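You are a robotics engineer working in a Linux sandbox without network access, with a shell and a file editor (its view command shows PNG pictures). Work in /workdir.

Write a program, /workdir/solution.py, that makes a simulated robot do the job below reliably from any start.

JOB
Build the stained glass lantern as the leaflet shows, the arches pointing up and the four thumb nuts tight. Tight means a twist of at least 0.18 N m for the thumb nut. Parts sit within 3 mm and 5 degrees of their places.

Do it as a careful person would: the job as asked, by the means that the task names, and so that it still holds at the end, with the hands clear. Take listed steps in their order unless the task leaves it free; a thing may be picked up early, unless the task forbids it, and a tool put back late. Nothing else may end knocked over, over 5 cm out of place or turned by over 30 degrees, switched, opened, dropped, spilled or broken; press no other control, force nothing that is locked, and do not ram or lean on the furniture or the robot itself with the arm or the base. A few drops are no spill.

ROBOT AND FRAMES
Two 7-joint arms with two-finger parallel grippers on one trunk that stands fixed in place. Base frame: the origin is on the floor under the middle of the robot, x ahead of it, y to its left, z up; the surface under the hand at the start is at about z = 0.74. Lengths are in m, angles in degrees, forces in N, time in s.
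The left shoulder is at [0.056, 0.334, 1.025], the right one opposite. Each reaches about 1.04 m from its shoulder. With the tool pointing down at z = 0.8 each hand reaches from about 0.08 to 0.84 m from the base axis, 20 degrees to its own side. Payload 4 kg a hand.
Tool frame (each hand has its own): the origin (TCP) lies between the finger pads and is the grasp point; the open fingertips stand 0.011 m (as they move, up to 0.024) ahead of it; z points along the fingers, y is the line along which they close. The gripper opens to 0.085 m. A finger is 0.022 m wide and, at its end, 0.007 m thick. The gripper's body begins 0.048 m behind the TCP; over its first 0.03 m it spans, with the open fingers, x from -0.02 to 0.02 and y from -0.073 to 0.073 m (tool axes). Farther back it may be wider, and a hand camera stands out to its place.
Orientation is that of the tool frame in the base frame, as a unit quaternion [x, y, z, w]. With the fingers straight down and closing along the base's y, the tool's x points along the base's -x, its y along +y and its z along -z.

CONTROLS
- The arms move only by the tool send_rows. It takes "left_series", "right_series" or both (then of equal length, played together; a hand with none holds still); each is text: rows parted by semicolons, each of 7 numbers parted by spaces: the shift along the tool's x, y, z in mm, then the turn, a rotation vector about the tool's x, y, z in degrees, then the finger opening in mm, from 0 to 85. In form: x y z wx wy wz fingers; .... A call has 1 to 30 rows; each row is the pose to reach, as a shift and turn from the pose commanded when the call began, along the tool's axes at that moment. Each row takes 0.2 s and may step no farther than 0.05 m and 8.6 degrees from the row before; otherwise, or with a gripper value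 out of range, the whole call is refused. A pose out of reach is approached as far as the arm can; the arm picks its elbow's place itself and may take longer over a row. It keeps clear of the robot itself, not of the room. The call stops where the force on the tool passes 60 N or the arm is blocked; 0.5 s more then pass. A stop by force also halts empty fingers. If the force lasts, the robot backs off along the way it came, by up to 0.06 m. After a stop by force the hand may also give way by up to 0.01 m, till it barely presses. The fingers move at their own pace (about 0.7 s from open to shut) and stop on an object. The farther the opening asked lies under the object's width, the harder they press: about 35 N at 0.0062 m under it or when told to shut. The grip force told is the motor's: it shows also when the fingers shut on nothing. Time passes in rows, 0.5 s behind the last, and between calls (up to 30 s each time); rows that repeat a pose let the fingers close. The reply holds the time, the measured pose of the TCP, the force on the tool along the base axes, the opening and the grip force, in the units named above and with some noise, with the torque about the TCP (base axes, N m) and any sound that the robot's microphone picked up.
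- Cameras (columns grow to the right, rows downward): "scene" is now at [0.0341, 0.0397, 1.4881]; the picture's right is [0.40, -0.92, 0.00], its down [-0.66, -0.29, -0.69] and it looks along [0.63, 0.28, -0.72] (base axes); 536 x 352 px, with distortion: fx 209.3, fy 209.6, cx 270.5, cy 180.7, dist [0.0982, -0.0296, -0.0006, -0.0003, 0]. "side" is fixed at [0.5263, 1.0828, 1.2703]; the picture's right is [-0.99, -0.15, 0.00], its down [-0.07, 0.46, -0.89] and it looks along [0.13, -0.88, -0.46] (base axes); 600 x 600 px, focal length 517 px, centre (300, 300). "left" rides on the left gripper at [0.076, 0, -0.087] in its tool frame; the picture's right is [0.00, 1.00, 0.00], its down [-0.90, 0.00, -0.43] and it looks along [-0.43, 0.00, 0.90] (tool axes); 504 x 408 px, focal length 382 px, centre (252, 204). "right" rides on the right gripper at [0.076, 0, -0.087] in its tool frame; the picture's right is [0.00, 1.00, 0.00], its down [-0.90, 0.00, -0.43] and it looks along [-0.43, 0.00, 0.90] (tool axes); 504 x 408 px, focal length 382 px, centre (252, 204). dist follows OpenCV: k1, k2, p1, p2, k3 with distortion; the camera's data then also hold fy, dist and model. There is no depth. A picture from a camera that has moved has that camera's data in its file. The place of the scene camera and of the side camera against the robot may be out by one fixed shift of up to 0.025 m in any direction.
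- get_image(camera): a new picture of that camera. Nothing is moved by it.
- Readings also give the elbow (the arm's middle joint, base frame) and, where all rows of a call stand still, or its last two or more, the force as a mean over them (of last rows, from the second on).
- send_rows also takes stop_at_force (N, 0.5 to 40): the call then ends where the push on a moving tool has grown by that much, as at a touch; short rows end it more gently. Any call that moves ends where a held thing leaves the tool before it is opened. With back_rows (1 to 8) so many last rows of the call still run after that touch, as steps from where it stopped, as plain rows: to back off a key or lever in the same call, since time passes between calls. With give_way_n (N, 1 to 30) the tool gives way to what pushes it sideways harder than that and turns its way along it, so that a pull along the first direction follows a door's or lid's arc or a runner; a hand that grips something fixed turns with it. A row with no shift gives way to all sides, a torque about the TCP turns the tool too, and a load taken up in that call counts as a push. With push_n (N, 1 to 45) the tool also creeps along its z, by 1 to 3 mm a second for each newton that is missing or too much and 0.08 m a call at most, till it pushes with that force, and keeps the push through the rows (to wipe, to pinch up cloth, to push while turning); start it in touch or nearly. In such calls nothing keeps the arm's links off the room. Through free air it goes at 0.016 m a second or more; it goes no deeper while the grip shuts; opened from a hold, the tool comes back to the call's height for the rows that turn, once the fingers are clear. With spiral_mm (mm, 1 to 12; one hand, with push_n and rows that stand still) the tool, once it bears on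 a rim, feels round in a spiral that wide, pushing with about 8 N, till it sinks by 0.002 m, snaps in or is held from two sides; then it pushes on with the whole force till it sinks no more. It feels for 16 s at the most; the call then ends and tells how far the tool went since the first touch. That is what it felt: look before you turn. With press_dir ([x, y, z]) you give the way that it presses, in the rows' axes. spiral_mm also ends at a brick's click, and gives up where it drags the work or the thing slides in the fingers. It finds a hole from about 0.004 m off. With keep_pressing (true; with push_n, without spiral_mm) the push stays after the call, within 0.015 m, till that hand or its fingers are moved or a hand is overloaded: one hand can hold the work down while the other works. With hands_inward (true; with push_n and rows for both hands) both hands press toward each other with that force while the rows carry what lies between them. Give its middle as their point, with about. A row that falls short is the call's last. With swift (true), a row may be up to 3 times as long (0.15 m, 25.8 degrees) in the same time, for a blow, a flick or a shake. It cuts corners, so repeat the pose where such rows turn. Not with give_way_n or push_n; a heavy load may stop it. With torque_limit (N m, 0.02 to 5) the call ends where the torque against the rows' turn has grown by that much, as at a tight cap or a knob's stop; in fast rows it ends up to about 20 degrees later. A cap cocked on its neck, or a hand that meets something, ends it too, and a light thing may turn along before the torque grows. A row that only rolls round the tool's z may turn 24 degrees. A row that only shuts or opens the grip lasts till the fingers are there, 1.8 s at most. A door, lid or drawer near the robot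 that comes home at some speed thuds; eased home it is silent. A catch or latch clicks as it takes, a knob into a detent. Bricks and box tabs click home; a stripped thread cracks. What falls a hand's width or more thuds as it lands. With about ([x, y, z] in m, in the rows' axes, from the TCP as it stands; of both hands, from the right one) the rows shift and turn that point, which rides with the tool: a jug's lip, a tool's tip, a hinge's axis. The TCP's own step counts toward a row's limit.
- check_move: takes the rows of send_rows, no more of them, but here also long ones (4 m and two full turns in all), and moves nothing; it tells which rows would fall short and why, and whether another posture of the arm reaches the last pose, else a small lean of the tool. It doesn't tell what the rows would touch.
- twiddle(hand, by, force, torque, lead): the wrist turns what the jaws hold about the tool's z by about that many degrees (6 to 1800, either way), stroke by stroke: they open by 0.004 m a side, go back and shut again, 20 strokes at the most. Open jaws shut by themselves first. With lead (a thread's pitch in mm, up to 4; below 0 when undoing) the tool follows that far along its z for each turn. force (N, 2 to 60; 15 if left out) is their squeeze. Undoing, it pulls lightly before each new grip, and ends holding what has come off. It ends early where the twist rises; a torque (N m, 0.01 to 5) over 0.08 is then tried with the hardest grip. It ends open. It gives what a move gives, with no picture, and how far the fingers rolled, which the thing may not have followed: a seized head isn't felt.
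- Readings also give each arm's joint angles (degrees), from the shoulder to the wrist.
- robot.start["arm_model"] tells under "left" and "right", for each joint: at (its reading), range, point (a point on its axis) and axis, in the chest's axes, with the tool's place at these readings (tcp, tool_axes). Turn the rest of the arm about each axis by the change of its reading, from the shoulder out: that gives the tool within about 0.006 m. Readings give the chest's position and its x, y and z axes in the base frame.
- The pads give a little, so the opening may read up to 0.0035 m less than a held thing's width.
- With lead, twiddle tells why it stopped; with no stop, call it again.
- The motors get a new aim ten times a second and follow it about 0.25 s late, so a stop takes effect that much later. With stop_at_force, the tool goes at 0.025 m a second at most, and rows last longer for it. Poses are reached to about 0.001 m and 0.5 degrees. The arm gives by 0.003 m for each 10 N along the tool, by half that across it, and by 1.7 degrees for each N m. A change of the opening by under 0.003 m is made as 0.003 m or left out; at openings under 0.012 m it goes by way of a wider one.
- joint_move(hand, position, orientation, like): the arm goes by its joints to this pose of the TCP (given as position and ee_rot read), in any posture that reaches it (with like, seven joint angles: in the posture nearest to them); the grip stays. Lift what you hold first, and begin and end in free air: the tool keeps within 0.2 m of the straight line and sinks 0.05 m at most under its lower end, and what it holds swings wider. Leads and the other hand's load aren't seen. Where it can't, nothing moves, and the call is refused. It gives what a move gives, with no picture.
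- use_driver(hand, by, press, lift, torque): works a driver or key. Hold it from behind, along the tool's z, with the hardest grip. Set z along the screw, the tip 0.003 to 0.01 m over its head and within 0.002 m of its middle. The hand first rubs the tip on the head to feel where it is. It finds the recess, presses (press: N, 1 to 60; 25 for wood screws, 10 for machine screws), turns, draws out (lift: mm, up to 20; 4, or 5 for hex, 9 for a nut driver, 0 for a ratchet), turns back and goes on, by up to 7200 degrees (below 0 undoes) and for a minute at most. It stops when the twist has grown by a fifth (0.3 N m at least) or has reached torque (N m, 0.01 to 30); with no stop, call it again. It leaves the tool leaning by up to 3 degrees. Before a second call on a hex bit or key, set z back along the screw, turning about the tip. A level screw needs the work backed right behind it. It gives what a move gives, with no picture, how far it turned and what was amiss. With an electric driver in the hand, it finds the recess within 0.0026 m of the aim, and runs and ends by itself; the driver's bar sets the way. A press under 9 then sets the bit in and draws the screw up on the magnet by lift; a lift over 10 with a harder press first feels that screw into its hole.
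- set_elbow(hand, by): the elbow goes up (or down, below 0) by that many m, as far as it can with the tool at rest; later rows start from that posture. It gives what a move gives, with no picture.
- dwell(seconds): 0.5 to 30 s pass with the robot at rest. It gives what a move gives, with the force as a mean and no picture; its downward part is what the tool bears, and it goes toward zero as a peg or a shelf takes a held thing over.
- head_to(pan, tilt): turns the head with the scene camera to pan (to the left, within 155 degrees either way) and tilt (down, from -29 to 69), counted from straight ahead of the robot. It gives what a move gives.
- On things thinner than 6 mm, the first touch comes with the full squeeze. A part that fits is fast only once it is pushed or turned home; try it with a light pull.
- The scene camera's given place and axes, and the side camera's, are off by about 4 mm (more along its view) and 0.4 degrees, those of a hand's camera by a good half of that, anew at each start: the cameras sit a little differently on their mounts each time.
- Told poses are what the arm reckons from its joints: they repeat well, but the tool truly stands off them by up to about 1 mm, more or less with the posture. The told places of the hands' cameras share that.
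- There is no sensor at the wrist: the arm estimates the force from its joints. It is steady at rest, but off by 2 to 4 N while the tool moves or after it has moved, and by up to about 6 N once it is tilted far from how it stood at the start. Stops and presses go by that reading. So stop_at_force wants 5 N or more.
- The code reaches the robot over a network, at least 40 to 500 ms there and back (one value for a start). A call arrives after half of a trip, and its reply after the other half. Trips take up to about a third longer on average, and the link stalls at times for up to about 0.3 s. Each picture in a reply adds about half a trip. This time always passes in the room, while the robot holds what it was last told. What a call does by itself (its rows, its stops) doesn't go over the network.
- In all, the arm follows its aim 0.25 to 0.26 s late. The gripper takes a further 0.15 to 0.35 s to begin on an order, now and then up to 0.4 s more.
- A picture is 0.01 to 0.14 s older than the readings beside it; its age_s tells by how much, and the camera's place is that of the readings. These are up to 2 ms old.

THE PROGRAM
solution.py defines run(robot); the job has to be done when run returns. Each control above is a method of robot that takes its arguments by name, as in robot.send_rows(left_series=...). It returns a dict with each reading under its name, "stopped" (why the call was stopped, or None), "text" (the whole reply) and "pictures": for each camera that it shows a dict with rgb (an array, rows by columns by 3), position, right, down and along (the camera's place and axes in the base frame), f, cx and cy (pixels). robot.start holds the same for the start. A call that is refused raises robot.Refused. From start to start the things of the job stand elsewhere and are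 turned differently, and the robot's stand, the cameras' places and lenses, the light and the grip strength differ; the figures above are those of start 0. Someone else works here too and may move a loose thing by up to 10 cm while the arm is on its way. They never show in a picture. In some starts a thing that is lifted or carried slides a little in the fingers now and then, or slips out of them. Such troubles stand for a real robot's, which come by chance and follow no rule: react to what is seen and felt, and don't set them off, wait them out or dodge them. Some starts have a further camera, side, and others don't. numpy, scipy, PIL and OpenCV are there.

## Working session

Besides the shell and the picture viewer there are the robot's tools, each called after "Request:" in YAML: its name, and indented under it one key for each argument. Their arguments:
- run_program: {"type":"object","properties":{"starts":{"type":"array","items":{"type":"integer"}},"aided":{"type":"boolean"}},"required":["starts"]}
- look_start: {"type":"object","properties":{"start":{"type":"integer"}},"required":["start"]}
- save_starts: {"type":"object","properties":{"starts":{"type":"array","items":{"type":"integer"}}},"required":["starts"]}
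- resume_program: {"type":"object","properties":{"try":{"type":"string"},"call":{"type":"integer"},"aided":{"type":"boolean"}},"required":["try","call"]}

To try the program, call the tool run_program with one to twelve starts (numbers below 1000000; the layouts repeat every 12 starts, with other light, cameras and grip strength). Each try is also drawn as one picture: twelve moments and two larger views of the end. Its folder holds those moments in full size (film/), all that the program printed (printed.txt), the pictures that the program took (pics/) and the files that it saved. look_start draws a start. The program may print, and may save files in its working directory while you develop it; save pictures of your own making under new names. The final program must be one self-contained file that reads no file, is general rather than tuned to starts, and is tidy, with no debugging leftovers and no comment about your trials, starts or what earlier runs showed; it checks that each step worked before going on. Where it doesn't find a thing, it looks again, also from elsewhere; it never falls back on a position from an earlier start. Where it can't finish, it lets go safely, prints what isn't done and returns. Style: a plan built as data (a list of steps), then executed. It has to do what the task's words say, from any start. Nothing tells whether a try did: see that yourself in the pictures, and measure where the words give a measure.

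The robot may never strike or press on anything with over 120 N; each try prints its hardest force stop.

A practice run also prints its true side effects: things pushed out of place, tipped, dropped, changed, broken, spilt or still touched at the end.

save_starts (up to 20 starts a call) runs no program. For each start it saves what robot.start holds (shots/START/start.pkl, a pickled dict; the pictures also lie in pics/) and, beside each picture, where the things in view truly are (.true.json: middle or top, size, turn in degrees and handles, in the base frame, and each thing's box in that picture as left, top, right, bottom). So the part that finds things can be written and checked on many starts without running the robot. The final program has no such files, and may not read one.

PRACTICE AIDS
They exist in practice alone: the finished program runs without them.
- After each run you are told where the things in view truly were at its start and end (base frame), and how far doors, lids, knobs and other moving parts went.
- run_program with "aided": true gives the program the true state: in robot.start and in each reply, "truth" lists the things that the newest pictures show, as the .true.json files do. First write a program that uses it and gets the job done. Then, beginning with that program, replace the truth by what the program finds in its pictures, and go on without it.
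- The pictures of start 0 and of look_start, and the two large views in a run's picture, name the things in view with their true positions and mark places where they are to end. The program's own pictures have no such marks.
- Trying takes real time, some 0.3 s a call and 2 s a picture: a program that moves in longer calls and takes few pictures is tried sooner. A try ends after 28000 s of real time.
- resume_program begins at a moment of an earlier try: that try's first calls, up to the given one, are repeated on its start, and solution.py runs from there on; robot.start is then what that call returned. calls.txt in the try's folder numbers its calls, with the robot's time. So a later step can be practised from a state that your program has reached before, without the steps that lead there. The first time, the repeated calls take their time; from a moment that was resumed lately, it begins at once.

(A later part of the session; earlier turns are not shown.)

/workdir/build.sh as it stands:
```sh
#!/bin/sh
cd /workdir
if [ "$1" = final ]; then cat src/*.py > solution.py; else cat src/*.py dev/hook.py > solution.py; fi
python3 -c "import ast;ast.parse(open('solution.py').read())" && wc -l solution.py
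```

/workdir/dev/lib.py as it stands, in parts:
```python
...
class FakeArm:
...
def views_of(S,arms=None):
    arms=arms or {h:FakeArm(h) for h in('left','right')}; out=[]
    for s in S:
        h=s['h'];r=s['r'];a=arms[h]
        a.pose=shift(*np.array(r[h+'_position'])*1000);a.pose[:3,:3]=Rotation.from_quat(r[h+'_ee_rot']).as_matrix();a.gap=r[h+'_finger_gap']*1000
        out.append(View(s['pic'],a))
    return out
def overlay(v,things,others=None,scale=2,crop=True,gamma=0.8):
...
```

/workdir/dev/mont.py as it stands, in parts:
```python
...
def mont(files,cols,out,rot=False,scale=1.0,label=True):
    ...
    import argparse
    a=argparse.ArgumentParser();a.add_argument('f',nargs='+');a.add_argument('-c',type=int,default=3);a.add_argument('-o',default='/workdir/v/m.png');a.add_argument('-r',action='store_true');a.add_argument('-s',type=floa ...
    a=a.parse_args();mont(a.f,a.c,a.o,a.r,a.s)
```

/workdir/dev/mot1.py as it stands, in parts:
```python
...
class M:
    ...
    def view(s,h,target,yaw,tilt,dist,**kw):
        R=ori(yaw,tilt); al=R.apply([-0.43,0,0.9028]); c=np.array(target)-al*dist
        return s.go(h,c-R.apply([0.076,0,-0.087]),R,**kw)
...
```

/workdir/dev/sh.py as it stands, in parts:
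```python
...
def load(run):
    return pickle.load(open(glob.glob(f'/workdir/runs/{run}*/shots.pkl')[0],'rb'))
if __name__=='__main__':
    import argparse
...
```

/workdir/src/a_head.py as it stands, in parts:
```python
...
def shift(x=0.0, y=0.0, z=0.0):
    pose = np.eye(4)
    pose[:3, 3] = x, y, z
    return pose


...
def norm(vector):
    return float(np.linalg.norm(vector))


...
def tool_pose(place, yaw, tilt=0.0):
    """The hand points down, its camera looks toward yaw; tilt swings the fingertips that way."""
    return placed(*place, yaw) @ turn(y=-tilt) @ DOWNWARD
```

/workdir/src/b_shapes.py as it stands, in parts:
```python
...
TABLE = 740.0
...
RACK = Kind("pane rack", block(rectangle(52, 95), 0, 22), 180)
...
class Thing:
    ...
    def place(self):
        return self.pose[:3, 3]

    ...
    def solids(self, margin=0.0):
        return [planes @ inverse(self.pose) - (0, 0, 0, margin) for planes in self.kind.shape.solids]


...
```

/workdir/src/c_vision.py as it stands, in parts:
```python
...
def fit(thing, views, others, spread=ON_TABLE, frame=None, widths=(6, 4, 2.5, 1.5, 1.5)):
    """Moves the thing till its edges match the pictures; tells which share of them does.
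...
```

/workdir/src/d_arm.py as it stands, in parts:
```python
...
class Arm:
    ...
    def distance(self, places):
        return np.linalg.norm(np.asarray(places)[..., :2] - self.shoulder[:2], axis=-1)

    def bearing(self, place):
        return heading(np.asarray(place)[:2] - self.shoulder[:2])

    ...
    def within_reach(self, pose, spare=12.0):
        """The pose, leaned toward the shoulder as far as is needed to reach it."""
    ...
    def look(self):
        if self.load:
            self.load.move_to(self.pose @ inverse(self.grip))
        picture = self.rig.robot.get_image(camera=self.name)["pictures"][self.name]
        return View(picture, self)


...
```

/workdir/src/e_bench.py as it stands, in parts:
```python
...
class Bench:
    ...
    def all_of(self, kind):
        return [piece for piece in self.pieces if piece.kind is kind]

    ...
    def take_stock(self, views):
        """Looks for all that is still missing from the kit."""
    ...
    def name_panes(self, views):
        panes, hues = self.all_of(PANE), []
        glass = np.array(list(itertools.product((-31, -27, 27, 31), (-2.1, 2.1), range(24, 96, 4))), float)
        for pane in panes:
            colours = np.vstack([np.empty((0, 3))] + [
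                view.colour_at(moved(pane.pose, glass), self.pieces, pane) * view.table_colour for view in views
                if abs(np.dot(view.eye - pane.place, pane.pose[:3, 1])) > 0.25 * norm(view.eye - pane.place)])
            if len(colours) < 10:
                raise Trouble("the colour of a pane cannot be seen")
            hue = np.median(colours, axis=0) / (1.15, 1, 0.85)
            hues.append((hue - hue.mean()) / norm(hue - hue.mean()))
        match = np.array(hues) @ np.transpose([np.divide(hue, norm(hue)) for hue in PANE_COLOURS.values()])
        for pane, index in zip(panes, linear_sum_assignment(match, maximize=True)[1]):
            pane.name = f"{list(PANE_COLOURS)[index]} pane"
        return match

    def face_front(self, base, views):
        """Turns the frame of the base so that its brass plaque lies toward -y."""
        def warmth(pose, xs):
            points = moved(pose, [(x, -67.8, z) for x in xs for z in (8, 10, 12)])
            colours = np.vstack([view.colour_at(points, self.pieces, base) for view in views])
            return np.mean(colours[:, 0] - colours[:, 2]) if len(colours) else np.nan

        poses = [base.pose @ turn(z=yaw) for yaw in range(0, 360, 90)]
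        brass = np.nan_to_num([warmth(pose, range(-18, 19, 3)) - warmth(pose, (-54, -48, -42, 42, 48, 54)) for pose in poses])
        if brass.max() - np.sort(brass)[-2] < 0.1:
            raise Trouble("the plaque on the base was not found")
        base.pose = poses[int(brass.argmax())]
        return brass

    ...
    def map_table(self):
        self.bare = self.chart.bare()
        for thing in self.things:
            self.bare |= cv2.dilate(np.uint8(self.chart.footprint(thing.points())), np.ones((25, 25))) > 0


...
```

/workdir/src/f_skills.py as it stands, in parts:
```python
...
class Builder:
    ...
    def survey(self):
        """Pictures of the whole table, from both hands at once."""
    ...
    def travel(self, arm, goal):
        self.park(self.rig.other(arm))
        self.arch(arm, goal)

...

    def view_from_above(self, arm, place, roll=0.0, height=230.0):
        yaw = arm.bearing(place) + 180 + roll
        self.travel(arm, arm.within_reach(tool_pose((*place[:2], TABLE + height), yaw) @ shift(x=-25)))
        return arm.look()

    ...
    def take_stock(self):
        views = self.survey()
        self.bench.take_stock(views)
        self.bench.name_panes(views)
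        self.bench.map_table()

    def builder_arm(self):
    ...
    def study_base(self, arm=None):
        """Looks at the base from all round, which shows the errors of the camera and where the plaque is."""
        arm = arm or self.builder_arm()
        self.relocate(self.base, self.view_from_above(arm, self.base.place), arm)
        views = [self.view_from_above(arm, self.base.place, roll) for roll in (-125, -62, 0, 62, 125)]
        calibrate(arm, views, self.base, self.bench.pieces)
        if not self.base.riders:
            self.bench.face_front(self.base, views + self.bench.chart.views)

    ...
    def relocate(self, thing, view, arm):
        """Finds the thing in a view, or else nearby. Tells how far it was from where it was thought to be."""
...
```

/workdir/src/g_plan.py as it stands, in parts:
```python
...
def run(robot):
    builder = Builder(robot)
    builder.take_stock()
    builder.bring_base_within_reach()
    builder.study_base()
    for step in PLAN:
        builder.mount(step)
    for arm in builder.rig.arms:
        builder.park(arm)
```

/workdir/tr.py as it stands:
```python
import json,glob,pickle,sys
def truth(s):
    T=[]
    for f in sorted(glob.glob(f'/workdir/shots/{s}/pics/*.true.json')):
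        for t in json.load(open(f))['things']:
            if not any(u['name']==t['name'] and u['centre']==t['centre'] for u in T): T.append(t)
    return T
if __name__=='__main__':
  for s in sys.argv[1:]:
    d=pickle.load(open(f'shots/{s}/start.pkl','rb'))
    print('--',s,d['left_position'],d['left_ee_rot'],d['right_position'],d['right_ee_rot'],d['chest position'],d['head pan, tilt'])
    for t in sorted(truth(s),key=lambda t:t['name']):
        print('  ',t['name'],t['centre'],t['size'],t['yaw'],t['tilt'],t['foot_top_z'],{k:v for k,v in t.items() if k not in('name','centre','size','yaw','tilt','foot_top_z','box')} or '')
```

View /workdir/v/m.png

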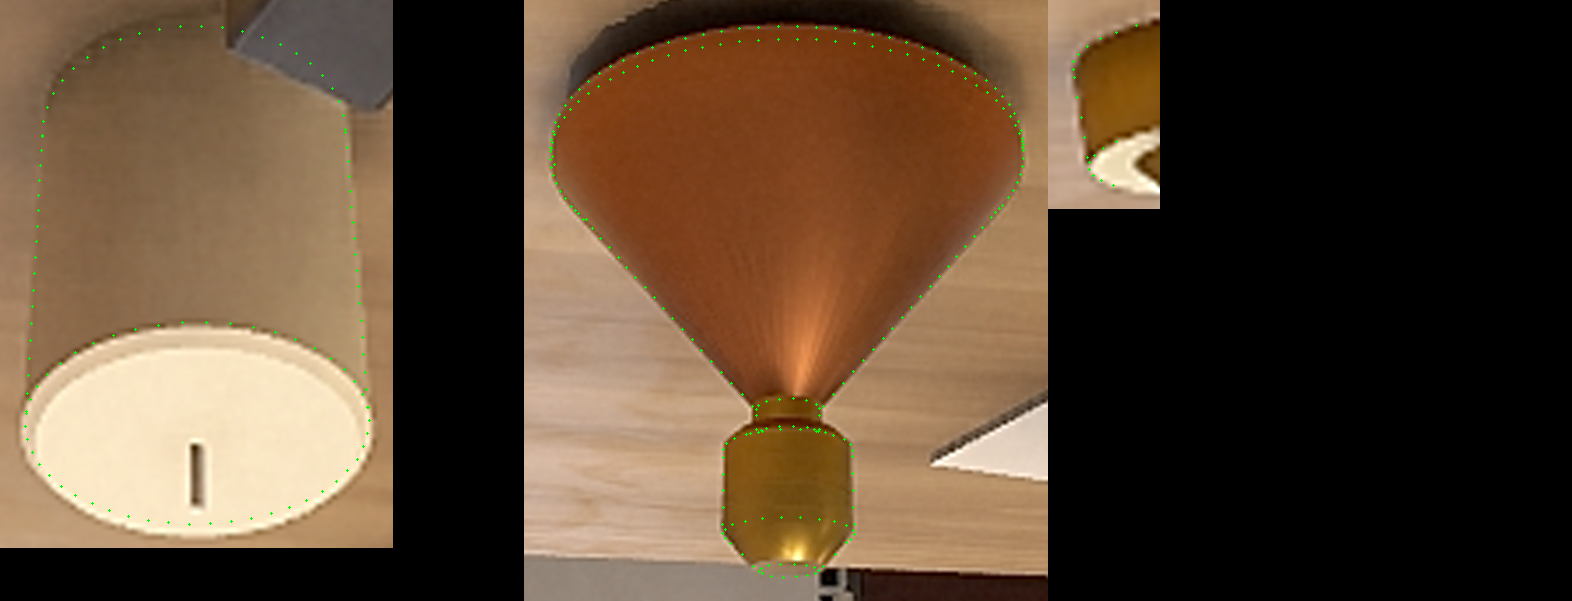

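```bash
cd /workdir; python3 - <<'E'
p='src/f_skills.py'; s=open(p).read()
s=s.replace('''    def view_from_above(self, arm, place, roll=0.0, height=230.0):
        yaw = arm.bearing(place) + 180 + roll
        self.travel(arm, arm.within_reach(tool_pose((*place[:2], TABLE + height), yaw) @ shift(x=-25)))
''','''    def view_of(self, arm, place, roll=0.0, height=220.0):
        """A slanting view of a place on the table; with no roll the camera looks back toward the robot."""
        yaw = arm.bearing(place) + 180 + roll
        self.travel(arm, arm.within_reach(tool_pose((*place[:2], TABLE + height), yaw) @ shift(x=0.35 * height - 20)))
''')
s=s.replace('view_from_above','view_of').replace('(-125, -62, 0, 62, 125)','(-130, -65, 0, 65, 130)')
s=s.replace('''        views = self.survey()
        self.bench.take_stock(views)
        self.bench.name_panes(views)
        self.bench.map_table()
''','''        self.bench.take_stock(self.survey())
        self.bench.map_table()

    def study_rack(self):
        rack = self.bench.all_of(RACK)[0]
        arm = min(self.rig.arms, key=lambda arm: arm.distance(rack.place))
        self.relocate(rack, self.view_of(arm, rack.place), arm)
        views = [arm.look()] + [self.view_of(arm, rack.place, roll) for roll in (-135, 135)]
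        fit(rack, views, self.bench.pieces)
        self.bench.name_panes(views)
''')
open(p,'w').write(s)
p='src/g_plan.py'; s=open(p).read()
s=s.replace('''    builder.study_base()
''','''    builder.study_base()
    builder.study_rack()
''')
open(p,'w').write(s)
p='src/e_bench.py'; s=open(p).read()
s=s.replace("> 0.25 * norm(view.eye","> 0.15 * norm(view.eye")
s=s.replace("[-2] < 0.1:","[-2] < 0.0:")
open(p,'w').write(s)
E
./build.sh
cat > dev/ov.py <<'E'
# python3 dev/ov.py RUN v1 v2 ... : overlays of the fits made in these views
exec(open('/workdir/dev/lib.py').read())
KINDS={k.name:k for k in list(globals().values()) if isinstance(k,Kind)}
def shots(run):
    S=pickle.load(open(sorted(glob.glob(f'/workdir/runs/{run}*/shots.pkl'),key=len)[0],'rb'))
    return S
def getview(s):
    if s['pic']['rgb'].ndim<3: s['pic']['rgb']=cv2.imdecode(s['pic']['rgb'],1)
    a=FakeArm(s['h']); a.mount_error=s['mount']; a.calibrated=s['cal']
    T=[Thing(KINDS[k],p,n) for k,n,p,l in s['things']]
    a.load=next((t for t,x in zip(T,s['things']) if x[3]),None)
    return views_of([s],{s['h']:a})[0],T
def fitted(s):
    v,T=getview(s); out=[]
    for name,pcs in s['fits']:
        for k,p in pcs:
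            t=min([t for t in T if t.kind.name==k],key=lambda t:norm(t.place-p[:3,3]),default=None)
            if t is None: t=Thing(KINDS[k],p); T.append(t)
            t.pose=p
            if t not in out: out.append(t)
    if v.load: v.load_solids=v.load.solids(1)
    return v,T,out
if __name__=='__main__':
    import argparse
    a=argparse.ArgumentParser();a.add_argument('run');a.add_argument('i',nargs='*',type=int);a.add_argument('-c',type=int,default=3);a.add_argument('-s',type=float,default=1.2);a.add_argument('-n',action='store_true');a.add_argument('--crop',type=int,nargs=4)
    a=a.parse_args();S=shots(a.run);ims=[]
    for i in a.i:
        v,T,out=fitted(S[i])
        im=overlay(v,out,T,a.s,False) if out and not a.n else cv2.resize((255*(v.rgb[:,:,::-1]/255)**.8).astype(np.uint8),None,fx=a.s,fy=a.s,interpolation=cv2.INTER_CUBIC)
        if a.crop: c=(np.array(a.crop)*a.s).astype(int); im=im[c[1]:c[3],c[0]:c[2]].copy()
        cv2.putText(im,str(i),(3,14),0,0.5,(0,255,255),1); ims.append(im)
    mont(ims,min(a.c,len(ims)),'/workdir/v/m.png')
E
```

```text
1272 solution.py
```

Request:
run_program:
  starts: [10]

```text
start 10: the program ran to its end; ended at 487 s after 320 calls; force stops 0; side effects: lantern red pane is still touched; picture: runs/010_start10/film.png
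truly, at the start (base frame, m): lantern base middle [0.548, 0.075, 0.807], turned 93.0 degrees; corner post middle [0.516, -0.066, 0.801], turned -111.0 degrees; corner post middle [0.492, -0.128, 0.801], turned -111.0 degrees; corner post middle [0.577, -0.09, 0.801], turned -111.0 degrees; corner post middle [0.553, -0.152, 0.801], turned -111.0 degrees; candle middle [0.705, -0.071, 0.765], turned 178.0 degrees; blue pane middle [0.653, 0.215, 0.798], turned -90.0 degrees; red pane middle [0.549, 0.215, 0.798], turned -90.0 degrees; green pane middle [0.705, 0.215, 0.798], turned -90.0 degrees; yellow pane middle [0.601, 0.215, 0.798], turned -90.0 degrees; crown plate middle [0.546, 0.413, 0.749], turned -156.0 degrees; lantern roof middle [0.821, 0.011, 0.775], turned -64.0 degrees; thumb nut middle [0.708, -0.244, 0.754], turned -61.0 degrees; thumb nut middle [0.58, -0.292, 0.754], turned 143.0 degrees; thumb nut middle [0.882, -0.123, 0.754], turned 153.0 degrees; thumb nut middle [0.694, 0.027, 0.754], turned 66.0 degrees
truly, at the end (base frame, m): lantern base middle [0.548, 0.075, 0.807], turned 93.0 degrees; corner post middle [0.596, 0.031, 0.808], turned -87.0 degrees; corner post middle [0.591, 0.123, 0.808], turned -88.0 degrees; corner post middle [0.499, 0.119, 0.808], turned -86.0 degrees; corner post middle [0.503, 0.027, 0.808], turned -88.0 degrees; candle middle [0.548, 0.075, 0.783], turned -178.0 degrees; blue pane middle [0.653, 0.215, 0.798], turned -90.0 degrees; red pane middle [0.542, 0.12, 0.917], turned 3.0 degrees; green pane middle [0.502, 0.072, 0.81], turned -88.0 degrees; yellow pane middle [0.55, 0.029, 0.81], turned 3.0 degrees; crown plate middle [0.546, 0.413, 0.749], turned -156.0 degrees; lantern roof middle [0.821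, 0.011, 0.775], turned -64.0 degrees; thumb nut middle [0.708, -0.244, 0.754], turned -61.0 degrees; thumb nut middle [0.58, -0.292, 0.754], turned 143.0 degrees; thumb nut middle [0.882, -0.123, 0.754], turned 153.0 degrees; thumb nut middle [0.694, 0.027, 0.754], turned 66.0 degrees
(s,*a,**k)
           ~^^^^^^^^^^
  File "solution.py", line 1099, in mount
    self.insert(arm, seat, step.drop)
    ~~~~~~~~~~~^^^^^^^^^^^^^^^^^^^^^^
  File "solution.py", line 1134, in insert
    raise Trouble(f"the {arm.load.name} does not go in")
<run_path>.Trouble: the red pane does not go in
```

```bash
cd /workdir; ls runs/010_start10 | head; cut -c1-170 runs/010_start10/log.txt | sed 's/  */ /g' | head -150
```

```text
calls.txt
film
film.png
log.txt
pics
printed.txt
shots.pkl
solution.py
* survey | call 0
 seek ('base', np.True_, array([548.23, 76.4 , 740. , 0. , 0. , 2.79]))
 seek ('pane rack', np.True_, array([628.44, 215.99, 740. , 0. , 0. , 90.02]))
 seek ('post holder', np.True_, array([ 533.99, -110.76, 740. , 0. , -0. , 68.79]))
 seek ('crown plate', np.True_, array([546.83, 413.79, 740. , 0. , 0. , 24.5 ]))
 seek ('roof', np.True_, array([820.14, 8.98, 740. , 0. , -0. , 0. ]))
 seek ('candle', np.True_, array([704.24, -71.31, 740. , 0. , 0. , -0. ]))
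 seek ('thumb nut', np.True_, array([ 708.63, -246.91, 740. , -0. , 0. , 0. ]))
 seek ('thumb nut', np.True_, array([ 579.86, -295.29, 740. , 0. , -0. , 0. ]))
 seek ('thumb nut', np.True_, array([694.48, 29.66, 740. , 0. , 0. , -0. ]))
 seek ('thumb nut', np.True_, array([ 882.8 , -125.51, 740. , -0. , -0. , -0. ]))
* study_base | call 19
 fit v12 base 0.93 n 979 d [-2.31 -0.37 -2.99 0. -0. -0.04] at [545.92 76.03 737.01 0. -0. 2.75]
 calib [-1.68 0.48 -3.15 0.06 0.15 0.14] per view [0.13 0.14 0.21]
 face_front (array([ 0. , 0.15, 0.01, -0. ], dtype=float32), array([547.42, 76.52, 739.76, 0. , -0. , 92.66]))
 fit v18 pane rack 0.95 n 768 d [-1.77 0. -0.94 0. -0. -0.1 ] at [626.67 216. 739.06 0. -0. 89.93]
 fit v19 pane rack 0.87 n 768 d [ 0.36 0.13 -0.4 0. -0. -0.06] at [627.03 216.12 739.6 0. -0. 89.87]
 name_panes ([('green pane', array([705., 216.])), ('blue pane', array([653., 216.])), ('yellow pane', array([601., 216.])), ('red pane', array([549., 216.]))], array([
 [ 0.94, 1. , 0.99, 0.99]]))
* mount candle | call 40
* study_base right | call 40
 fit v22 base 0.97 n 946 d [ 0.62 -2.83 2.49 -0. -0. 0.12] at [548.05 73.69 742.25 0. -0. 92.78]
 calib [-0.56 -1.09 2.13 0.02 -0.14 -0.07] per view [0.16 0.1 0.22]
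 face_front (array([ 0.08, -0.01, 0.02, 0.01], dtype=float32), array([547.34, 74.82, 740.22, 0. , -0. , 92.81]))
 fit v28 candle 0.87 n 155 d [ 0.37 0.42 -0.38 -0. 0. 0. ] at [704.61 -70.89 739.62 -0. 0. 0. ]
 fit v29 candle 0.75 n 155 d [-0.28 -0.04 -0.74 -0. 0. 0. ] at [704.33 -70.92 739.26 -0. 0. 0. ]
 take ('right', 'tilt 0 roll -8 spare 36 gap 37.6', array([ 0.3, 0.7, -0.3]), array([ 25.8, 67.9, 13.8, 37.6, -13. , 75.1, -2.2]))
 fit v30 candle 0.70 n 131 d [-0.62 0.42 1.14 0.04 -0.35 0. ] at [704.03 -71.04 758.86 -0.05 0.35 0. ]
 fit v31 candle 0.76 n 124 d [ 0.28 -0.16 -0.16 0.16 0.04 0.01] at [547. 74.75 787.71 0.14 0.02 2.88]
 fit v31 base 0.84 n 545 d [-0.23 -0.18 0.01 0. -0. 0.02] at [547.1 74.64 740.22 0. -0. 92.84]
 fit v32 candle 0.74 n 124 d [-0.39 0.01 -0.08 0.1 0.02 0.01] at [547.11 75.01 770.08 0.24 0.03 2.87]
 fit v32 base 0.81 n 498 d [-0.25 0. 0.16 0. -0. 0.03] at [546.85 74.65 740.39 0. -0. 92.87]
 fit v33 candle 0.76 n 124 d [ 0.13 -0.01 0.18 -0.03 -0.02 -0. ] at [547.49 74.63 769.61 -0.23 -0.14 2.87]
 fit v33 base 0.82 n 496 d [ 0.07 -0.01 0.06 0. 0. 0.07] at [546.92 74.63 740.45 0. -0. 92.94]
 fit v34 candle 0.77 n 123 d [-0.17 -0.15 0.2 -0.01 -0.01 0.01] at [546.27 74.41 769.21 -0.24 -0.13 2.86]
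 fit v34 base 0.80 n 498 d [-0.18 0.06 -0.25 0. -0. -0.08] at [546.74 74.69 740.2 0. -0. 92.86]
 fit v35 candle 0.77 n 131 d [-0.08 0.3 -0.53 -0.09 -0.01 -0.02] at [546.91 74.65 769.04 0.14 0.5 2.88]
 fit v35 base 0.82 n 493 d [ 0.11 -0.28 0.29 0. 0. 0.09] at [546.85 74.42 740.48 0. -0. 92.95]
 fit v36 candle 0.77 n 123 d [ 0.02 -0.29 0.38 0.15 0.02 0.03] at [547.45 75.04 768.95 0.26 -0.05 2.86]
 fit v36 base 0.81 n 490 d [-0.02 0.33 -0.33 0. 0. -0.01] at [546.82 74.75 740.15 0. -0. 92.94]
 align (array([ 0.64, 0.26, -0.2 , 0.26, -0.07, -0.08]), 'spare 91', array([-0.3, 1.4, -3.1]))
 lower ('12.0 left 0.60', 'F', array([-2.5, 0.2, -0.8]), None)
 fit v37 base 0.95 n 994 d [ 0.43 -0.06 -0.19 0. -0. -0.13] at [547.25 74.69 739.96 0. -0. 92.81]
 fit v37 candle 0.86 n 132 d [ 0.16 -0.22 0.32 0.02 -0.07 0. ] at [547.41 74.48 757.28 0.02 -0.07 2.81]
 inspect ('candle', array([ 0.15, -0.23, 0.32, 0.02, -0.07, 0. ]))
* mount post | call 80
 fit v38 post holder 0.82 n 1368 d [ 0.45 3.11 -0.63 0. 0. -0.05] at [ 534.44 -107.66 739.37 0. 0. 68.74]
 fit v38 post 0.70 n 258 d [ 0.12 0.07 -0.03 0.01 -0.01 0.11] at [515.78 -64.87 745.97 0.01 -0.01 68.85]
 fit v39 post holder 0.87 n 1255 d [ 0.07 0. -0.48 -0. -0. -0.07] at [ 534.51 -107.65 739.52 -0. -0. 68.67]
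 fit v39 post 0.83 n 255 d [-0.08 -0.01 -0.04 0.03 0.07 -0.37] at [515.82 -64.85 745.94 0.04 0.07 68.41]
 take ('left', 'tilt 0 roll 20 spare 111 gap 19.9', array([ 0.8, -0.7, 3.9]), array([ 28.2, 52.5, -27.9, 65. , 23.6, 67.8, -34.1]))
 fit v40 post 0.88 n 252 d [-1.23 -0.59 1.24 -0.34 0.22 0.07] at [515.79 -63.5 765.1 -0.28 -0.1 68.34]
 fit v41 post 0.85 n 243 d [-0.05 0.14 0.68 -0.01 0.06 0.54] at [595.79 30.43 896.01 -0.32 -0.18 92.21]
 fit v41 base 0.93 n 816 d [ 0.26 1.48 -0.2 0. -0. -0.19] at [547.51 76.17 739.76 0. -0. 92.62]
 fit v42 post 0.82 n 238 d [0.07 0.11 0.27 0.05 0.2 0.28] at [595.85 32.66 877.05 0.31 -0.12 92.39]
 fit v42 base 0.89 n 781 d [-0.07 0.1 -0.04 0. -0. 0.04] at [547.44 76.27 739.72 0. -0. 92.66]
 fit v43 post 0.83 n 239 d [-0.25 -0.05 -0.07 0.12 0.02 0.11] at [595.75 33.6 878.32 0.31 -0.14 92.27]
 fit v43 base 0.91 n 781 d [-0.07 -0.01 0.11 0. -0. -0.04] at [547.37 76.25 739.83 0. -0. 92.63]
 fit v44 post 0.86 n 252 d [-0.39 -0.35 0.52 -0.19 0.21 -0.13] at [595.18 31.75 877.3 -0.33 0.08 92.87]
 fit v44 base 0.88 n 785 d [-0.01 0.25 0. 0. -0. 0.02] at [547.36 76.5 739.83 0. -0. 92.64]
 fit v45 post 0.86 n 252 d [-0.23 -0.09 0.3 -0.03 0. -0.13] at [595.18 31.66 877.2 -0.35 -0.04 92.99]
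 fit v45 base 0.88 n 785 d [-0. 0.01 0. 0. -0. 0. ] at [547.36 76.51 739.83 0. -0. 92.65]
 fit v46 post 0.84 n 238 d [0.27 0.47 0.07 0.11 0.09 0.15] at [595.28 33.14 877.94 0.21 0.01 92.37]
 fit v46 base 0.90 n 798 d [ 0.2 -0.18 -0.2 0. -0. -0. ] at [547.56 76.33 739.63 0. -0. 92.65]
 align (array([ 0.65, 0.32, 0.3 , 0. , -0.21, -0.27]), 'spare 54', array([ 0.4, -2. , 0.1]))
 lower ('12.0 left -0.60', 'F', array([-0.9, -0.9, 3.1]), None)
 lower ('106.4 left 0.90', 'F', array([-4.4, -0.5, 3.7]), None)
 lower ('9.4 left 2.40', 'F', array([-2.8, -0.6, 0.2]), "stopped in row 8 (left hand): the force on the tool changed by as much as was asked; the commanded pose now li
 fit v47 base 0.88 n 1128 d [-0.04 -0.12 0.15 0. -0. -0.03] at [547.52 76.21 739.79 0. -0. 92.61]
 fit v47 post 0.80 n 253 d [-0.08 -0.1 -0.67 0.05 -0.13 0.24] at [595.49 32.25 751.12 0.05 -0.13 92.86]
 inspect ('post', array([-0.1 , 0.09, -0.67, -0.14, -0.05, 0.24]))
* mount post | call 110
 fit v48 post holder 0.80 n 1037 d [ 0.08 0.27 -1.49 0. 0. -0.2 ] at [ 534.59 -107.39 738.51 0. 0. 68.47]
 fit v48 post 0.71 n 258 d [-0.07 -0.3 -0.02 0.07 0.2 0.28] at [ 491.71 -126.27 745.98 0.07 0.2 68.75]
 fit v49 post holder 0.85 n 973 d [-0.01 -0.07 -0.51 -0. -0. 0.16] at [ 534.58 -107.45 739.49 -0. -0. 68.63]
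 fit v49 post 0.92 n 255 d [-0.17 -0.09 -0.07 -0.12 0.01 -0.24] at [ 491.58 -126.54 745.91 -0.05 0.21 68.67]
 take ('left', 'tilt 0 roll 26 spare 87 gap 19.9', array([ 0. , -0.1, 2.9]), array([ 35.6, 55.7, -26.9, 57.7, 23.1, 71.3, -38.2]))
 fit v50 post 0.87 n 238 d [-0.3 -0.88 0.97 -0.34 0.08 0.19] at [ 491.64 -126.18 765.14 -0.34 0.04 68.48]
 fit v51 post 0.81 n 252 d [-0.25 -0.24 0.71 -0. 0.83 0.4 ] at [592.03 124.68 895.84 -0.05 -0.78 92.27]
 fit v51 base 0.87 n 1079 d [ 0.21 0.18 0.23 0. 0. -0.06] at [547.74 76.39 740.02 0. -0. 92.55]
 fit v52 post 0.73 n 252 d [-0.29 -0.29 0.1 0.04 0.58 0.19] at [593.46 123.94 877.45 -0.11 -0.9 92.08]
 fit v52 base 0.87 n 1029 d [-0.1 0.14 0.01 0. 0. -0.02] at [547.64 76.53 740.03 0. -0. 92.54]
 fit v53 post 0.73 n 252 d [ 0.06 0.3 -0.09 0.03 0.24 -0. ] at [591.59 124.06 878.04 -0.1 0.23 92.89]
 fit v53 base 0.89 n 1045 d [ 0.18 -0.19 0.26 0. 0. 0.01] at [547.81 76.34 740.29 0. -0. 92.54]
 fit v54 post 0.77 n 243 d [ 0.1 0.06 0.15 0.03 -0.11 0.13] at [592.01 125.01 878.88 0.05 -0.23 92.3 ]
 fit v54 base 0.88 n 1039 d [-0.2 0.16 0.05 0. 0. 0.01] at [547.62 76.5 740.34 0. -0. 92.56]
 fit v55 post 0.76 n 253 d [ 0.02 -0.29 -0.01 -0.01 0.02 -0.08] at [591.35 124.49 877.8 0.05 -0.25 92.38]
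 fit v55 base 0.88 n 1043 d [ 0.18 -0.03 0.01 0. 0. -0.01] at [547.79 76.47 740.34 0. -0. 92.55]
 fit v56 post 0.75 n 253 d [ 0.15 0.13 0.47 -0.07 -0.05 0.05] at [590.83 125.4 878.24 0.42 0.39 92.9 ]
 fit v56 base 0.88 n 1061 d [ 0.14 0.16 -0.14 0. 0. -0.02] at [547.93 76.63 740.21 0. -0. 92.53]
 align (array([ 0.83, 0.99, 0.03, 0.37, -0.44, 0.37]), 'spare 89', array([-0.5, -0.2, 0.6]))
 lower ('12.0 left -0.50', 'F', array([0.6, 0.3, 1.7]), None)
 lower ('106.5 left 0.10', 'F', array([-4.1, 1.4, 3.3]), None)
 lower ('8.6 left 2.60', 'F', array([-1.7, -1.5, 2.8]), "stopped in row 8 (left hand): the force on the tool changed by as much as was asked; the commanded pose now li
 fit v57 base 0.88 n 1410 d [-0.45 -0.53 -0.25 0. -0. -0.08] at [547.48 76.1 739.96 0. -0. 92.45]
 fit v57 post 0.84 n 253 d [-0.38 -0.05 -0.71 0.07 -0.2 -0.31] at [591.09 123.98 751.25 0.07 -0.2 92.14]
 inspect ('post', array([-0.03, 0.38, -0.71, -0.2 , -0.06, -0.31]))
* mount post | call 139
 fit v58 post holder 0.81 n 838 d [-0.46 0.12 -1.42 0. -0. -0.05] at [ 534.11 -107.33 738.58 0. -0. 68.58]
 fit v58 post 0.81 n 258 d [ 0.24 0.18 -0.02 0.18 0.08 0.08] at [577.12 -88.48 745.98 0.18 0.08 68.66]
 fit v59 post holder 0.80 n 788 d [ 0.13 -0.25 -0.93 -0. -0. 0.17] at [ 534.24 -107.58 739.07 -0. -0. 68.75]
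 fit v59 post 0.88 n 255 d [-0.12 -0.04 -0.07 -0. 0.21 -0.23] at [577.07 -88.64 745.91 0.18 0.29 68.59]
 take ('left', 'tilt 0 roll 18 spare 51 gap 19.9', array([-0.1, -0.7, 3.5]), array([ 30.7, 61.3, -25.8, 44.5, 23. , 77.8, -27.5]))
 fit v60 post 0.83 n 251 d [-0.88 -1.36 1.37 -0.32 0.64 -0.02] at [578.08 -87.97 764.95 -0.53 -0.48 68.62]
 fit v61 post 0.83 n 241 d [ 0.12 0.43 0.45 0.05 -0.09 0.72] at [498.72 119.91 896.31 -0.04 0.25 91.85]
 fit v61 base 0.83 n 964 d [0.39 0.08 0.53 0. 0. 0.02] at [547.87 76.18 740.49 0. -0. 92.47]
 fit v62 post 0.84 n 237 d [0.12 0.09 0.31 0.03 0.01 0.39] at [500.25 120.14 878.09 0.11 -0.22 91.92]
 fit v62 base 0.82 n 965 d [-0.02 -0.08 -0.11 0. 0. -0.08] at [547.85 76.1 740.38 0. -0. 92.39]
 fit v63 post 0.88 n 237 d [-0.24 0. 0.14 0.09 -0. 0.08] at [499.8 119.81 878.86 -0.04 0.24 92.41]
 fit v63 base 0.79 n 958 d [ 0.31 0.08 0.5 -0. 0. -0.14] at [548.16 76.18 740.88 0. -0. 92.25]
 fit v64 post 0.88 n 240 d [-0.02 -0.08 -0.03 -0.1 0.07 0. ] at [500.5 120.48 879.29 0.11 -0.28 92.4 ]
 fit v64 base 0.88 n 988 d [-0.45 0.09 -0.04 0. -0. 0.3 ] at [547.71 76.27 740.84 0. -0. 92.55]
 fit v65 post 0.87 n 248 d [-0.23 -0.2 0.01 -0.01 -0.06 -0.02] at [499.56 120.39 878.88 -0.03 0.24 92.43]
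 fit v65 base 0.89 n 959 d [-0.3 0.16 -0.3 0. -0. 0.06] at [547.41 76.43 740.54 0. -0. 92.61]
 align (array([ 0.1 , -0.2 , 0.35, 0.24, 0.02, -0.18]), 'spare 167', array([-1. , 0.2, 1.1]))
 lower ('12.0 left -0.80', 'F', array([-0.8, -1.6, 2.6]), None)
 lower ('106.2 left 0.00', 'F', array([-5.8, -1.9, 4.4]), None)
 lower ('8.5 left 0.40', 'F', array([-6.2, -1.4, 2.3]), None)
 fit v66 base 0.78 n 1158 d [ 0.11 -0.08 0.21 0. 0. 0.04] at [547.52 76.34 740.75 0. -0. 92.65]
 fit v66 post 0.61 n 249 d [-0.43 0.24 -1.1 0.16 -0.17 0.14] at [499.01 120.4 751.65 0.16 -0.17 92.79]
 inspect ('post', array([ 0.26, 0.42, -1.1 , -0.18, -0.15, 0.14]))
* mount post | call 165
 fit v67 post holder 0.82 n 495 d [ 0.49 -1.27 -1.08 0. -0. -0.24] at [ 534.73 -108.85 738.92 0. -0. 68.51]
 fit v67 post 0.73 n 258 d [ 0.06 -0.17 -0.01 -0.02 0.11 -0.03] at [ 553.4 -151.82 745.99 -0.02 0.11 68.48]
 fit v68 post holder 0.83 n 489 d [-0.29 0.28 -0.89 0. -0. -0.02] at [ 534.44 -108.57 739.11 0. -0. 68.49]
 fit v68 post 0.88 n 252 d [-0.03 0.11 -0.07 0.15 0.07 0.29] at [ 553.06 -151.43 745.92 0.13 0.18 68.75]
 take ('right', 'tilt 0 roll -42 spare 192 gap 19.9', array([0. , 0.4, 0.6]), array([ 34.9, 40.9, 25.4, 87. , -19.8, 56.3, -25.3]))
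 fit v69 post 0.85 n 232 d [-0.15 0.07 0.81 0.06 0.13 -0.12] at [ 553.25 -152.26 765.41 -0.11 -0.13 68.87]
 fit v70 post 0.84 n 232 d [-0.81 -0.09 -0.15 -0.06 0.12 0.06] at [503.27 28.43 898.26 0.05 0.06 92.42]
 fit v70 base 0.80 n 1240 d [ 0.31 -1.28 0.71 -0. 0. 0.14] at [547.84 75.06 741.46 0. -0. 92.8 ]
 fit v71 post 0.81 n 233 d [-0.25 0.07 0.62 -0.12 0.18 0.4 ] at [503.78 26.44 879.14 0.05 -0.12 92.59]
 fit v71 base 0.81 n 1205 d [ 0.21 -0.19 0.21 -0. 0. 0.02] at [548.05 74.87 741.67 0. -0. 92.82]
 fit v72 post 0.82 n 232 d [ 0.06 -0.09 0.36 0.09 0.07 -0.26] at [504.76 26.6 879.58 0.03 -0.18 92.85]
 fit v72 base 0.80 n 1220 d [-0.05 0.01 -0.19 -0. 0. 0.02] at [548. 74.88 741.49 0. -0. 92.83]
 fit v73 post 0.84 n 232 d [-0.13 -0. 0.05 0.01 0.02 -0.06] at [504.67 26.62 879.63 0.04 -0.2 92.91]
 fit v73 base 0.82 n 1227 d [-0.18 0.05 -0.24 -0. 0. 0.02] at [547.81 74.93 741.24 0. -0. 92.86]
 fit v74 post 0.81 n 228 d [-0.19 -0.51 0.09 -0.06 -0.07 -0.01] at [503.52 27.57 878.85 -0.03 0.33 92.92]
 fit v74 base 0.81 n 1204 d [-0.04 0.14 0.2 -0. 0. -0.07] at [547.77 75.06 741.45 0. -0. 92.78]
 fit v75 post 0.80 n 233 d [0.01 0.7 0.04 0.12 0.19 0.66] at [504.91 26.66 879.59 0.11 -0.31 92.25]
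 fit v75 base 0.81 n 1229 d [ 0.17 -0.1 -0.32 -0. 0. 0.06] at [547.94 74.96 741.13 0. -0. 92.84]
 align (array([-0.11, -0.63, 0.46, -0.31, -0.09, -0.58]), 'spare 96', array([ 0.4, 0.7, -1.8]))
 lower ('12.0 left -0.50', 'F', array([1.2, 0.5, 1.3]), None)
 lower ('106.5 left 0.70', 'F', array([-3.3, -1.1, 0.4]), None)
 lower ('9.2 left 2.80', 'F', array([-4.1, 1. , -0.3]), "stopped in row 7 (right hand): the force on the tool changed by as much as was asked; the commanded pose now l
 fit v76 base 0.77 n 1388 d [-0.05 -0.22 0.76 -0. 0. -0.15] at [547.89 74.74 741.89 0. -0. 92.69]
 fit v76 post 0.76 n 252 d [-0.47 -0.17 -0.68 0.13 -0.2 -0.36] at [503.63 26.47 753.21 0.13 -0.2 92.33]
 inspect ('post', array([-0.15, 0.48, -0.68, -0.2 , -0.12, -0.36]))
* mount green pane | call 195
 fit v77 pane rack 0.91 n 914 d [-0.15 0.65 -0.7 -0. -0. 0.14] at [626.88 216.77 738.89 0. -0. 90.01]
 fit v77 green pane 0.87 n 181 d [ 0.35 -0.04 -0.01 0.01 -0.09 -0.36] at [705.24 216.75 745.99 0.01 -0.09 89.65]
```

```bash
cd /workdir; cut -c1-150 runs/010_start10/log.txt | sed 's/  */ /g; s/array//g' | tail -n +151 | grep -v "base 0" | head -75; grep -m1 -o "stopped in row.*" runs/010_start10/log.txt; python3 dev/ov.py 010 41 44 78 79 80 82 -c 3
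```

```text
 fit v78 pane rack 0.86 n 634 d [-0.32 -0.03 -0.79 -0. -0. 0.04] at [626.57 216.75 739.21 -0. -0. 90.05]
 fit v78 green pane 0.81 n 179 d [ 0.02 -0.22 -0.04 0.2 -0.03 0.13] at [704.94 216.56 745.95 0.21 -0.11 89.82]
 take ('left', 'tilt 0 roll -80 spare 63 gap 4.0', ([ 0.6, -1.2, 3.3]), ([ -0.5, 60.7, -30.6, 48.1, 27.1, 76.8, 67.8]))
 fit v79 green pane 0.95 n 147 d [ 0.39 0.22 0.3 -0.06 0.8 -0.07] at [704.6 214.24 765.28 -0.8 0.06 89.9 ]
 fit v80 green pane 0.80 n 123 d [ 0.36 -0.21 -0.08 -0.27 1.38 -0.03] at [501.93 68.76 885.99 -1.54 0.08 92.68]
 fit v81 green pane 0.74 n 124 d [ 0.25 -0.21 0.15 -0.04 -0.34 0.05] at [502.09 73.94 866.66 0.1 0.01 92.63]
 fit v82 green pane 0.73 n 147 d [-0.37 -0.09 -0.08 0.16 -0.49 0.02] at [502.13 75.25 866.34 0.43 -0.13 92.44]
 fit v83 green pane 0.90 n 146 d [-0.04 0.28 0.22 0.19 -1.5 -0.18] at [501.71 78.24 865.04 1.62 -0.27 92.7 ]
 fit v84 green pane 0.83 n 146 d [-0.06 -0.24 0.18 -0.11 -0.03 0.11] at [502.23 76.13 865.64 0.42 0.06 92.35]
 fit v85 green pane 0.86 n 146 d [-0.09 0.08 0.15 -0.03 0.05 0.12] at [501.73 74.21 866.2 -0.21 0.48 92.23]
 align (([-0.22, 0.2 , 0.25, 0.49, 0.19, -0.26]), 'spare 161', ([ 0.7, -1.3, -0.3]))
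 lower ('12.0 left 0.40', 'F', ([-0.4, -0.6, 2.4]), None)
 lower ('89.4 left -0.20', 'F', ([-0.3, -0.1, 3. ]), None)
 lower ('8.3 left 0.80', 'F', ([ 1.4, -0.2, 4.5]), None)
 fit v86 green pane 0.98 n 56 d [ 0. 0. -0.25 0. 0. -0.03] at [501.78 74.75 757.7 0. 0. 92.47]
 inspect ('green pane', ([ 0. , -0. , -0.25, 0. , -0. , -0.03]))
* mount yellow pane | call 225
 fit v87 pane rack 0.95 n 816 d [ 0.75 -0.27 -1.08 -0. -0. -0.11] at [627.31 216.48 738.92 -0. -0. 89.94]
 fit v87 yellow pane 0.91 n 181 d [ 0.36 -0.2 -0.01 -0.05 -0.25 0.06] at [601.67 216.3 745.99 -0.05 -0.25 90. ]
 fit v88 pane rack 0.90 n 779 d [-0.47 -0.17 -0.71 -0. -0. -0.02] at [626.85 216.31 739.29 -0. -0. 89.92]
 fit v88 yellow pane 0.87 n 180 d [ 0.28 -0.37 -0.03 -0.2 -0.08 0.24] at [601.48 215.76 745.96 -0.25 -0.33 90.23]
 take ('left', 'tilt 0 roll -78 spare 163 gap 4.0', ([ 0., -1., 3.]), ([ -4.7, 47.3, -31.1, 78.3, 25.8, 61.4, 59.4]))
 fit v89 yellow pane 0.86 n 146 d [-0.41 0.48 -0.65 0.38 1. 0.58] at [602. 213.98 766.94 -1. -0.37 89.65]
 fit v90 yellow pane 0.88 n 120 d [ 1.04 -0.47 0.64 -0.36 -0.82 -1.62] at [ 549.77 30.67 884.57 -0.55 0.68 -175.98]
 fit v91 yellow pane 0.87 n 119 d [-0.07 0.01 0.12 -0.07 -0.09 -0.22] at [ 549.5 30.73 864.65 0.07 0.21 -177.24]
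 fit v92 yellow pane 0.88 n 119 d [ 0.01 -0.05 0.06 -0.01 0. -0.21] at [ 549.41 30.18 866.19 0.07 0.21 -176.92]
 fit v93 yellow pane 0.90 n 119 d [ 0.56 -0.04 0.25 -0.01 -0.01 -0.1 ] at [ 550.53 30.43 865.65 0.18 -0.24 -177.39]
 fit v94 yellow pane 0.85 n 136 d [-0.52 -0.63 0.07 -0.12 0.11 1.38] at [ 550.06 30.47 865.16 -0.53 0.1 -178.66]
 fit v95 yellow pane 0.88 n 166 d [ 0.09 -0.28 -0.07 0.3 0.1 0.64] at [ 551.26 31.34 865.96 0.35 -0.44 -178.39]
 align (([-1.38, -1.01, 0.4 , -0.34, 0.46, -0.89]), 'spare 99', ([-0.4, -0.3, 0.6]))
 lower ('12.0 left 0.10', 'F', ([-0.6, -1.5, 2.3]), None)
 lower ('89.1 left 0.30', 'F', ([ 1.1, -0.3, 1.1]), None)
 lower ('8.8 left 2.20', 'F', ([-1.6, -0.9, 6.3]), None)
 fit v96 yellow pane 0.89 n 56 d [ 0.01 -0.2 -0.24 0.16 0. -0.07] at [ 549.84 30.38 757.26 0.16 0. -177.56]
 inspect ('yellow pane', ([ 0. , 0.2 , -0.24, -0.16, 0. , -0.07]))
* mount red pane | call 254
 fit v97 pane rack 0.89 n 661 d [ 0.89 -0.05 -1.2 -0. 0. -0.05] at [627.73 216.26 738.8 -0. 0. 89.87]
 fit v97 red pane 0.75 n 182 d [-1.3 -0.14 -0.01 -0.01 0.6 0.61] at [548.43 216.29 745.99 -0.01 0.6 90.48]
 fit v98 pane rack 0.90 n 479 d [-0.42 -0. -0.85 -0. -0. -0. ] at [627.31 216.25 739.15 -0. -0. 89.87]
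 fit v98 red pane 0.87 n 180 d [ 1.57 -0.14 0.01 -0.09 -0.92 -0.42] at [549.59 216.15 746. -0.09 -0.32 90.06]
 take ('left', 'tilt 0 roll -76 spare 211 gap 4.0', ([ 0.5, -0.6, 1.3]), ([ -6.6, 42.2, -32.7, 89.9, 25.9, 55.7, 55.7]))
 fit v99 red pane 0.84 n 147 d [ 0.29 0.6 0.23 -0.1 1.24 -0.14] at [549.3 214.3 765.58 -1.24 0.1 90.2 ]
 fit v100 red pane 0.87 n 119 d [ 0.98 -0.51 0.52 -0.19 -1.05 -1.66] at [ 545.16 122.56 883.24 0.02 1.03 -176.01]
 fit v101 red pane 0.92 n 120 d [-0.13 -0.07 0.08 0.1 -0.02 -0.31] at [ 545.11 122.09 866.05 -0.2 0.25 -177.07]
 fit v102 red pane 0.82 n 119 d [0.41 0.13 0.16 0.06 0.49 0.35] at [ 547.26 122.39 864.81 -0.03 -0.81 -177.88]
 fit v103 red pane 0.82 n 119 d [-0.22 0.04 0.02 0.06 0.58 0.11] at [ 546.78 123.01 864.99 0.15 -0.47 -177.42]
 fit v104 red pane 0.71 n 120 d [ 0.22 -0.05 0.12 0.08 0.59 -0.16] at [ 547.34 122.02 865.76 0.13 -0.49 -177.37]
 fit v105 red pane 0.74 n 120 d [-0.14 -0.07 0.13 -0.11 0.68 0.05] at [ 546.75 122.33 864.95 -0.1 -0.83 -177.88]
 align (([-1.09, -0.09, -0.31, 0.13, 0.82, -0.37]), 'spare 132', ([ 0.8, -1.1, 0. ]))
 lower ('12.0 left 8.30', 'F', ([ 2.6, -1.1, 2.7]), "stopped in row 8 (left hand): the force on the tool changed by as much as was asked; the 
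 fit v106 red pane 0.69 n 121 d [-0.04 0.09 0.06 0.32 0.28 0.11] at [ 546.83 122.16 865.08 0.11 -0.53 -177.55]
 fit v107 red pane 0.68 n 122 d [0.12 0.02 0.03 0.06 0.2 0.03] at [ 546.97 122.14 865.45 0.06 -0.39 -177.57]
 fit v108 red pane 0.63 n 126 d [ 0.52 -0.32 -0.15 -0.34 -0.26 -0.57] at [ 546.55 122.7 865.86 -0.25 0.1 -176.53]
 fit v109 red pane 0.67 n 174 d [-0.24 -0.79 -0.13 0.39 1.49 2.22] at [546.85 124.54 864.67 0.66 -1.05 179.84]
 fit v110 red pane 0.67 n 166 d [-0.57 0.24 -0.02 0.82 -1.37 0.3 ] at [ 542.85 126.8 864.93 1.38 1.41 -177.99]
 fit v111 red pane 0.70 n 164 d [-0.35 -0.02 0.36 -0.74 -0.54 -0.1 ] at [ 543.22 115.5 865.55 -1.86 0.59 -177.11]
 align (([ 2.88, 6.33, 0.15, 1.83, -0.68, 0.42]), 'spare 134', ([-0.6, -1.8, 1. ]))
 lower ('12.0 left 7.50', 'F', ([ 0.2, -0.5, 3.9]), "stopped in row 8 (left hand): the force on the tool changed by as much as was asked; the 
 fit v112 red pane 0.75 n 167 d [ 0.28 -0.69 0.32 -0.24 0.48 -0.18] at [ 547.64 122.94 865.31 0.35 -0.75 -177.43]
 fit v113 red pane 0.80 n 167 d [-0.68 0.37 0.04 -0.05 -0.56 0.11] at [ 544.01 122.02 864.37 -0.44 0.48 -177.52]
 fit v114 red pane 0.75 n 171 d [ 0.33 -0.38 0.33 -0.03 0.48 -0.15] at [ 546.8 122.33 865.53 0.25 -0.45 -177.95]
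 fit v115 red pane 0.78 n 172 d [ 0.1 0.34 0.09 -0.02 0.64 -0.01] at [ 546.82 123.1 865.13 0.14 -0.51 -177.48]
 fit v116 red pane 0.70 n 175 d [0.71 0.11 0.17 0.04 0.28 0.13] at [ 547.14 121.58 865.63 0.07 -0.57 -177.49]
 fit v117 red pane 0.75 n 173 d [-0.71 -0.22 -0.02 0.07 0.04 -0.15] at [ 546.93 122.96 865.08 -0.09 -0.26 -177.35]
 align (([-1.2 , -0.7 , -0.28, 0.1 , 0.26, 0.18]), 'spare 129', ([3.4, 0.6, 0.3]))
 lower ('12.0 left 5.40', 'F', ([ 1.6, -0.7, 1.5]), "stopped in row 10 (left hand): the force on the tool changed by as much as was asked; the
 fit v118 red pane 0.75 n 175 d [ 0.03 -0.14 -0.08 0.07 1.33 0. ] at [ 547.04 121.77 865.29 0.15 -1.24 -177.36]
 fit v119 red pane 0.70 n 175 d [-0.31 0.24 -0.28 -0.01 0.5 0.16] at [ 547.03 121.9 866.26 -0.12 -0.48 -177.73]
 fit v120 red pane 0.72 n 175 d [-0.15 -0.02 0.03 -0.08 -0.13 -0.16] at [ 546.59 122.08 865.84 -0.08 -0.13 -177.58]
 fit v121 red pane 0.70 n 175 d [-0.07 0. -0.06 0.01 0.14 0.05] at [ 546.18 122.44 864.91 0.06 -0.26 -177.52]
 fit v122 red pane 0.72 n 176 d [-0.14 -0.1 -0.09 -0.1 0.41 -0.01] at [ 546.51 122.41 865.12 0.2 -0.56 -177.51]
 fit v123 red pane 0.61 n 175 d [-0.24 0.17 -0.18 0.14 0.01 0.07] at [ 544.44 122.26 865.32 -0.26 0.46 -177.45]
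 align (([ 1.23, -0.11, -0.06, 0.24, -0.47, 0.12]), 'spare 117', ([ 5.6, -0.3, 1.4]))
 lower ('12.0 left 6.80', 'F', ([2.4, 0.4, 1.9]), "stopped in row 10 (left hand): the force on the tool changed by as much as was asked; the co
!! TROUBLE in mount : the red pane does not go in | call 320
stopped in row 8 (left hand): the force on the tool changed by as much as was asked; the commanded pose now lies on the row's line, as far along as the tool got")
```

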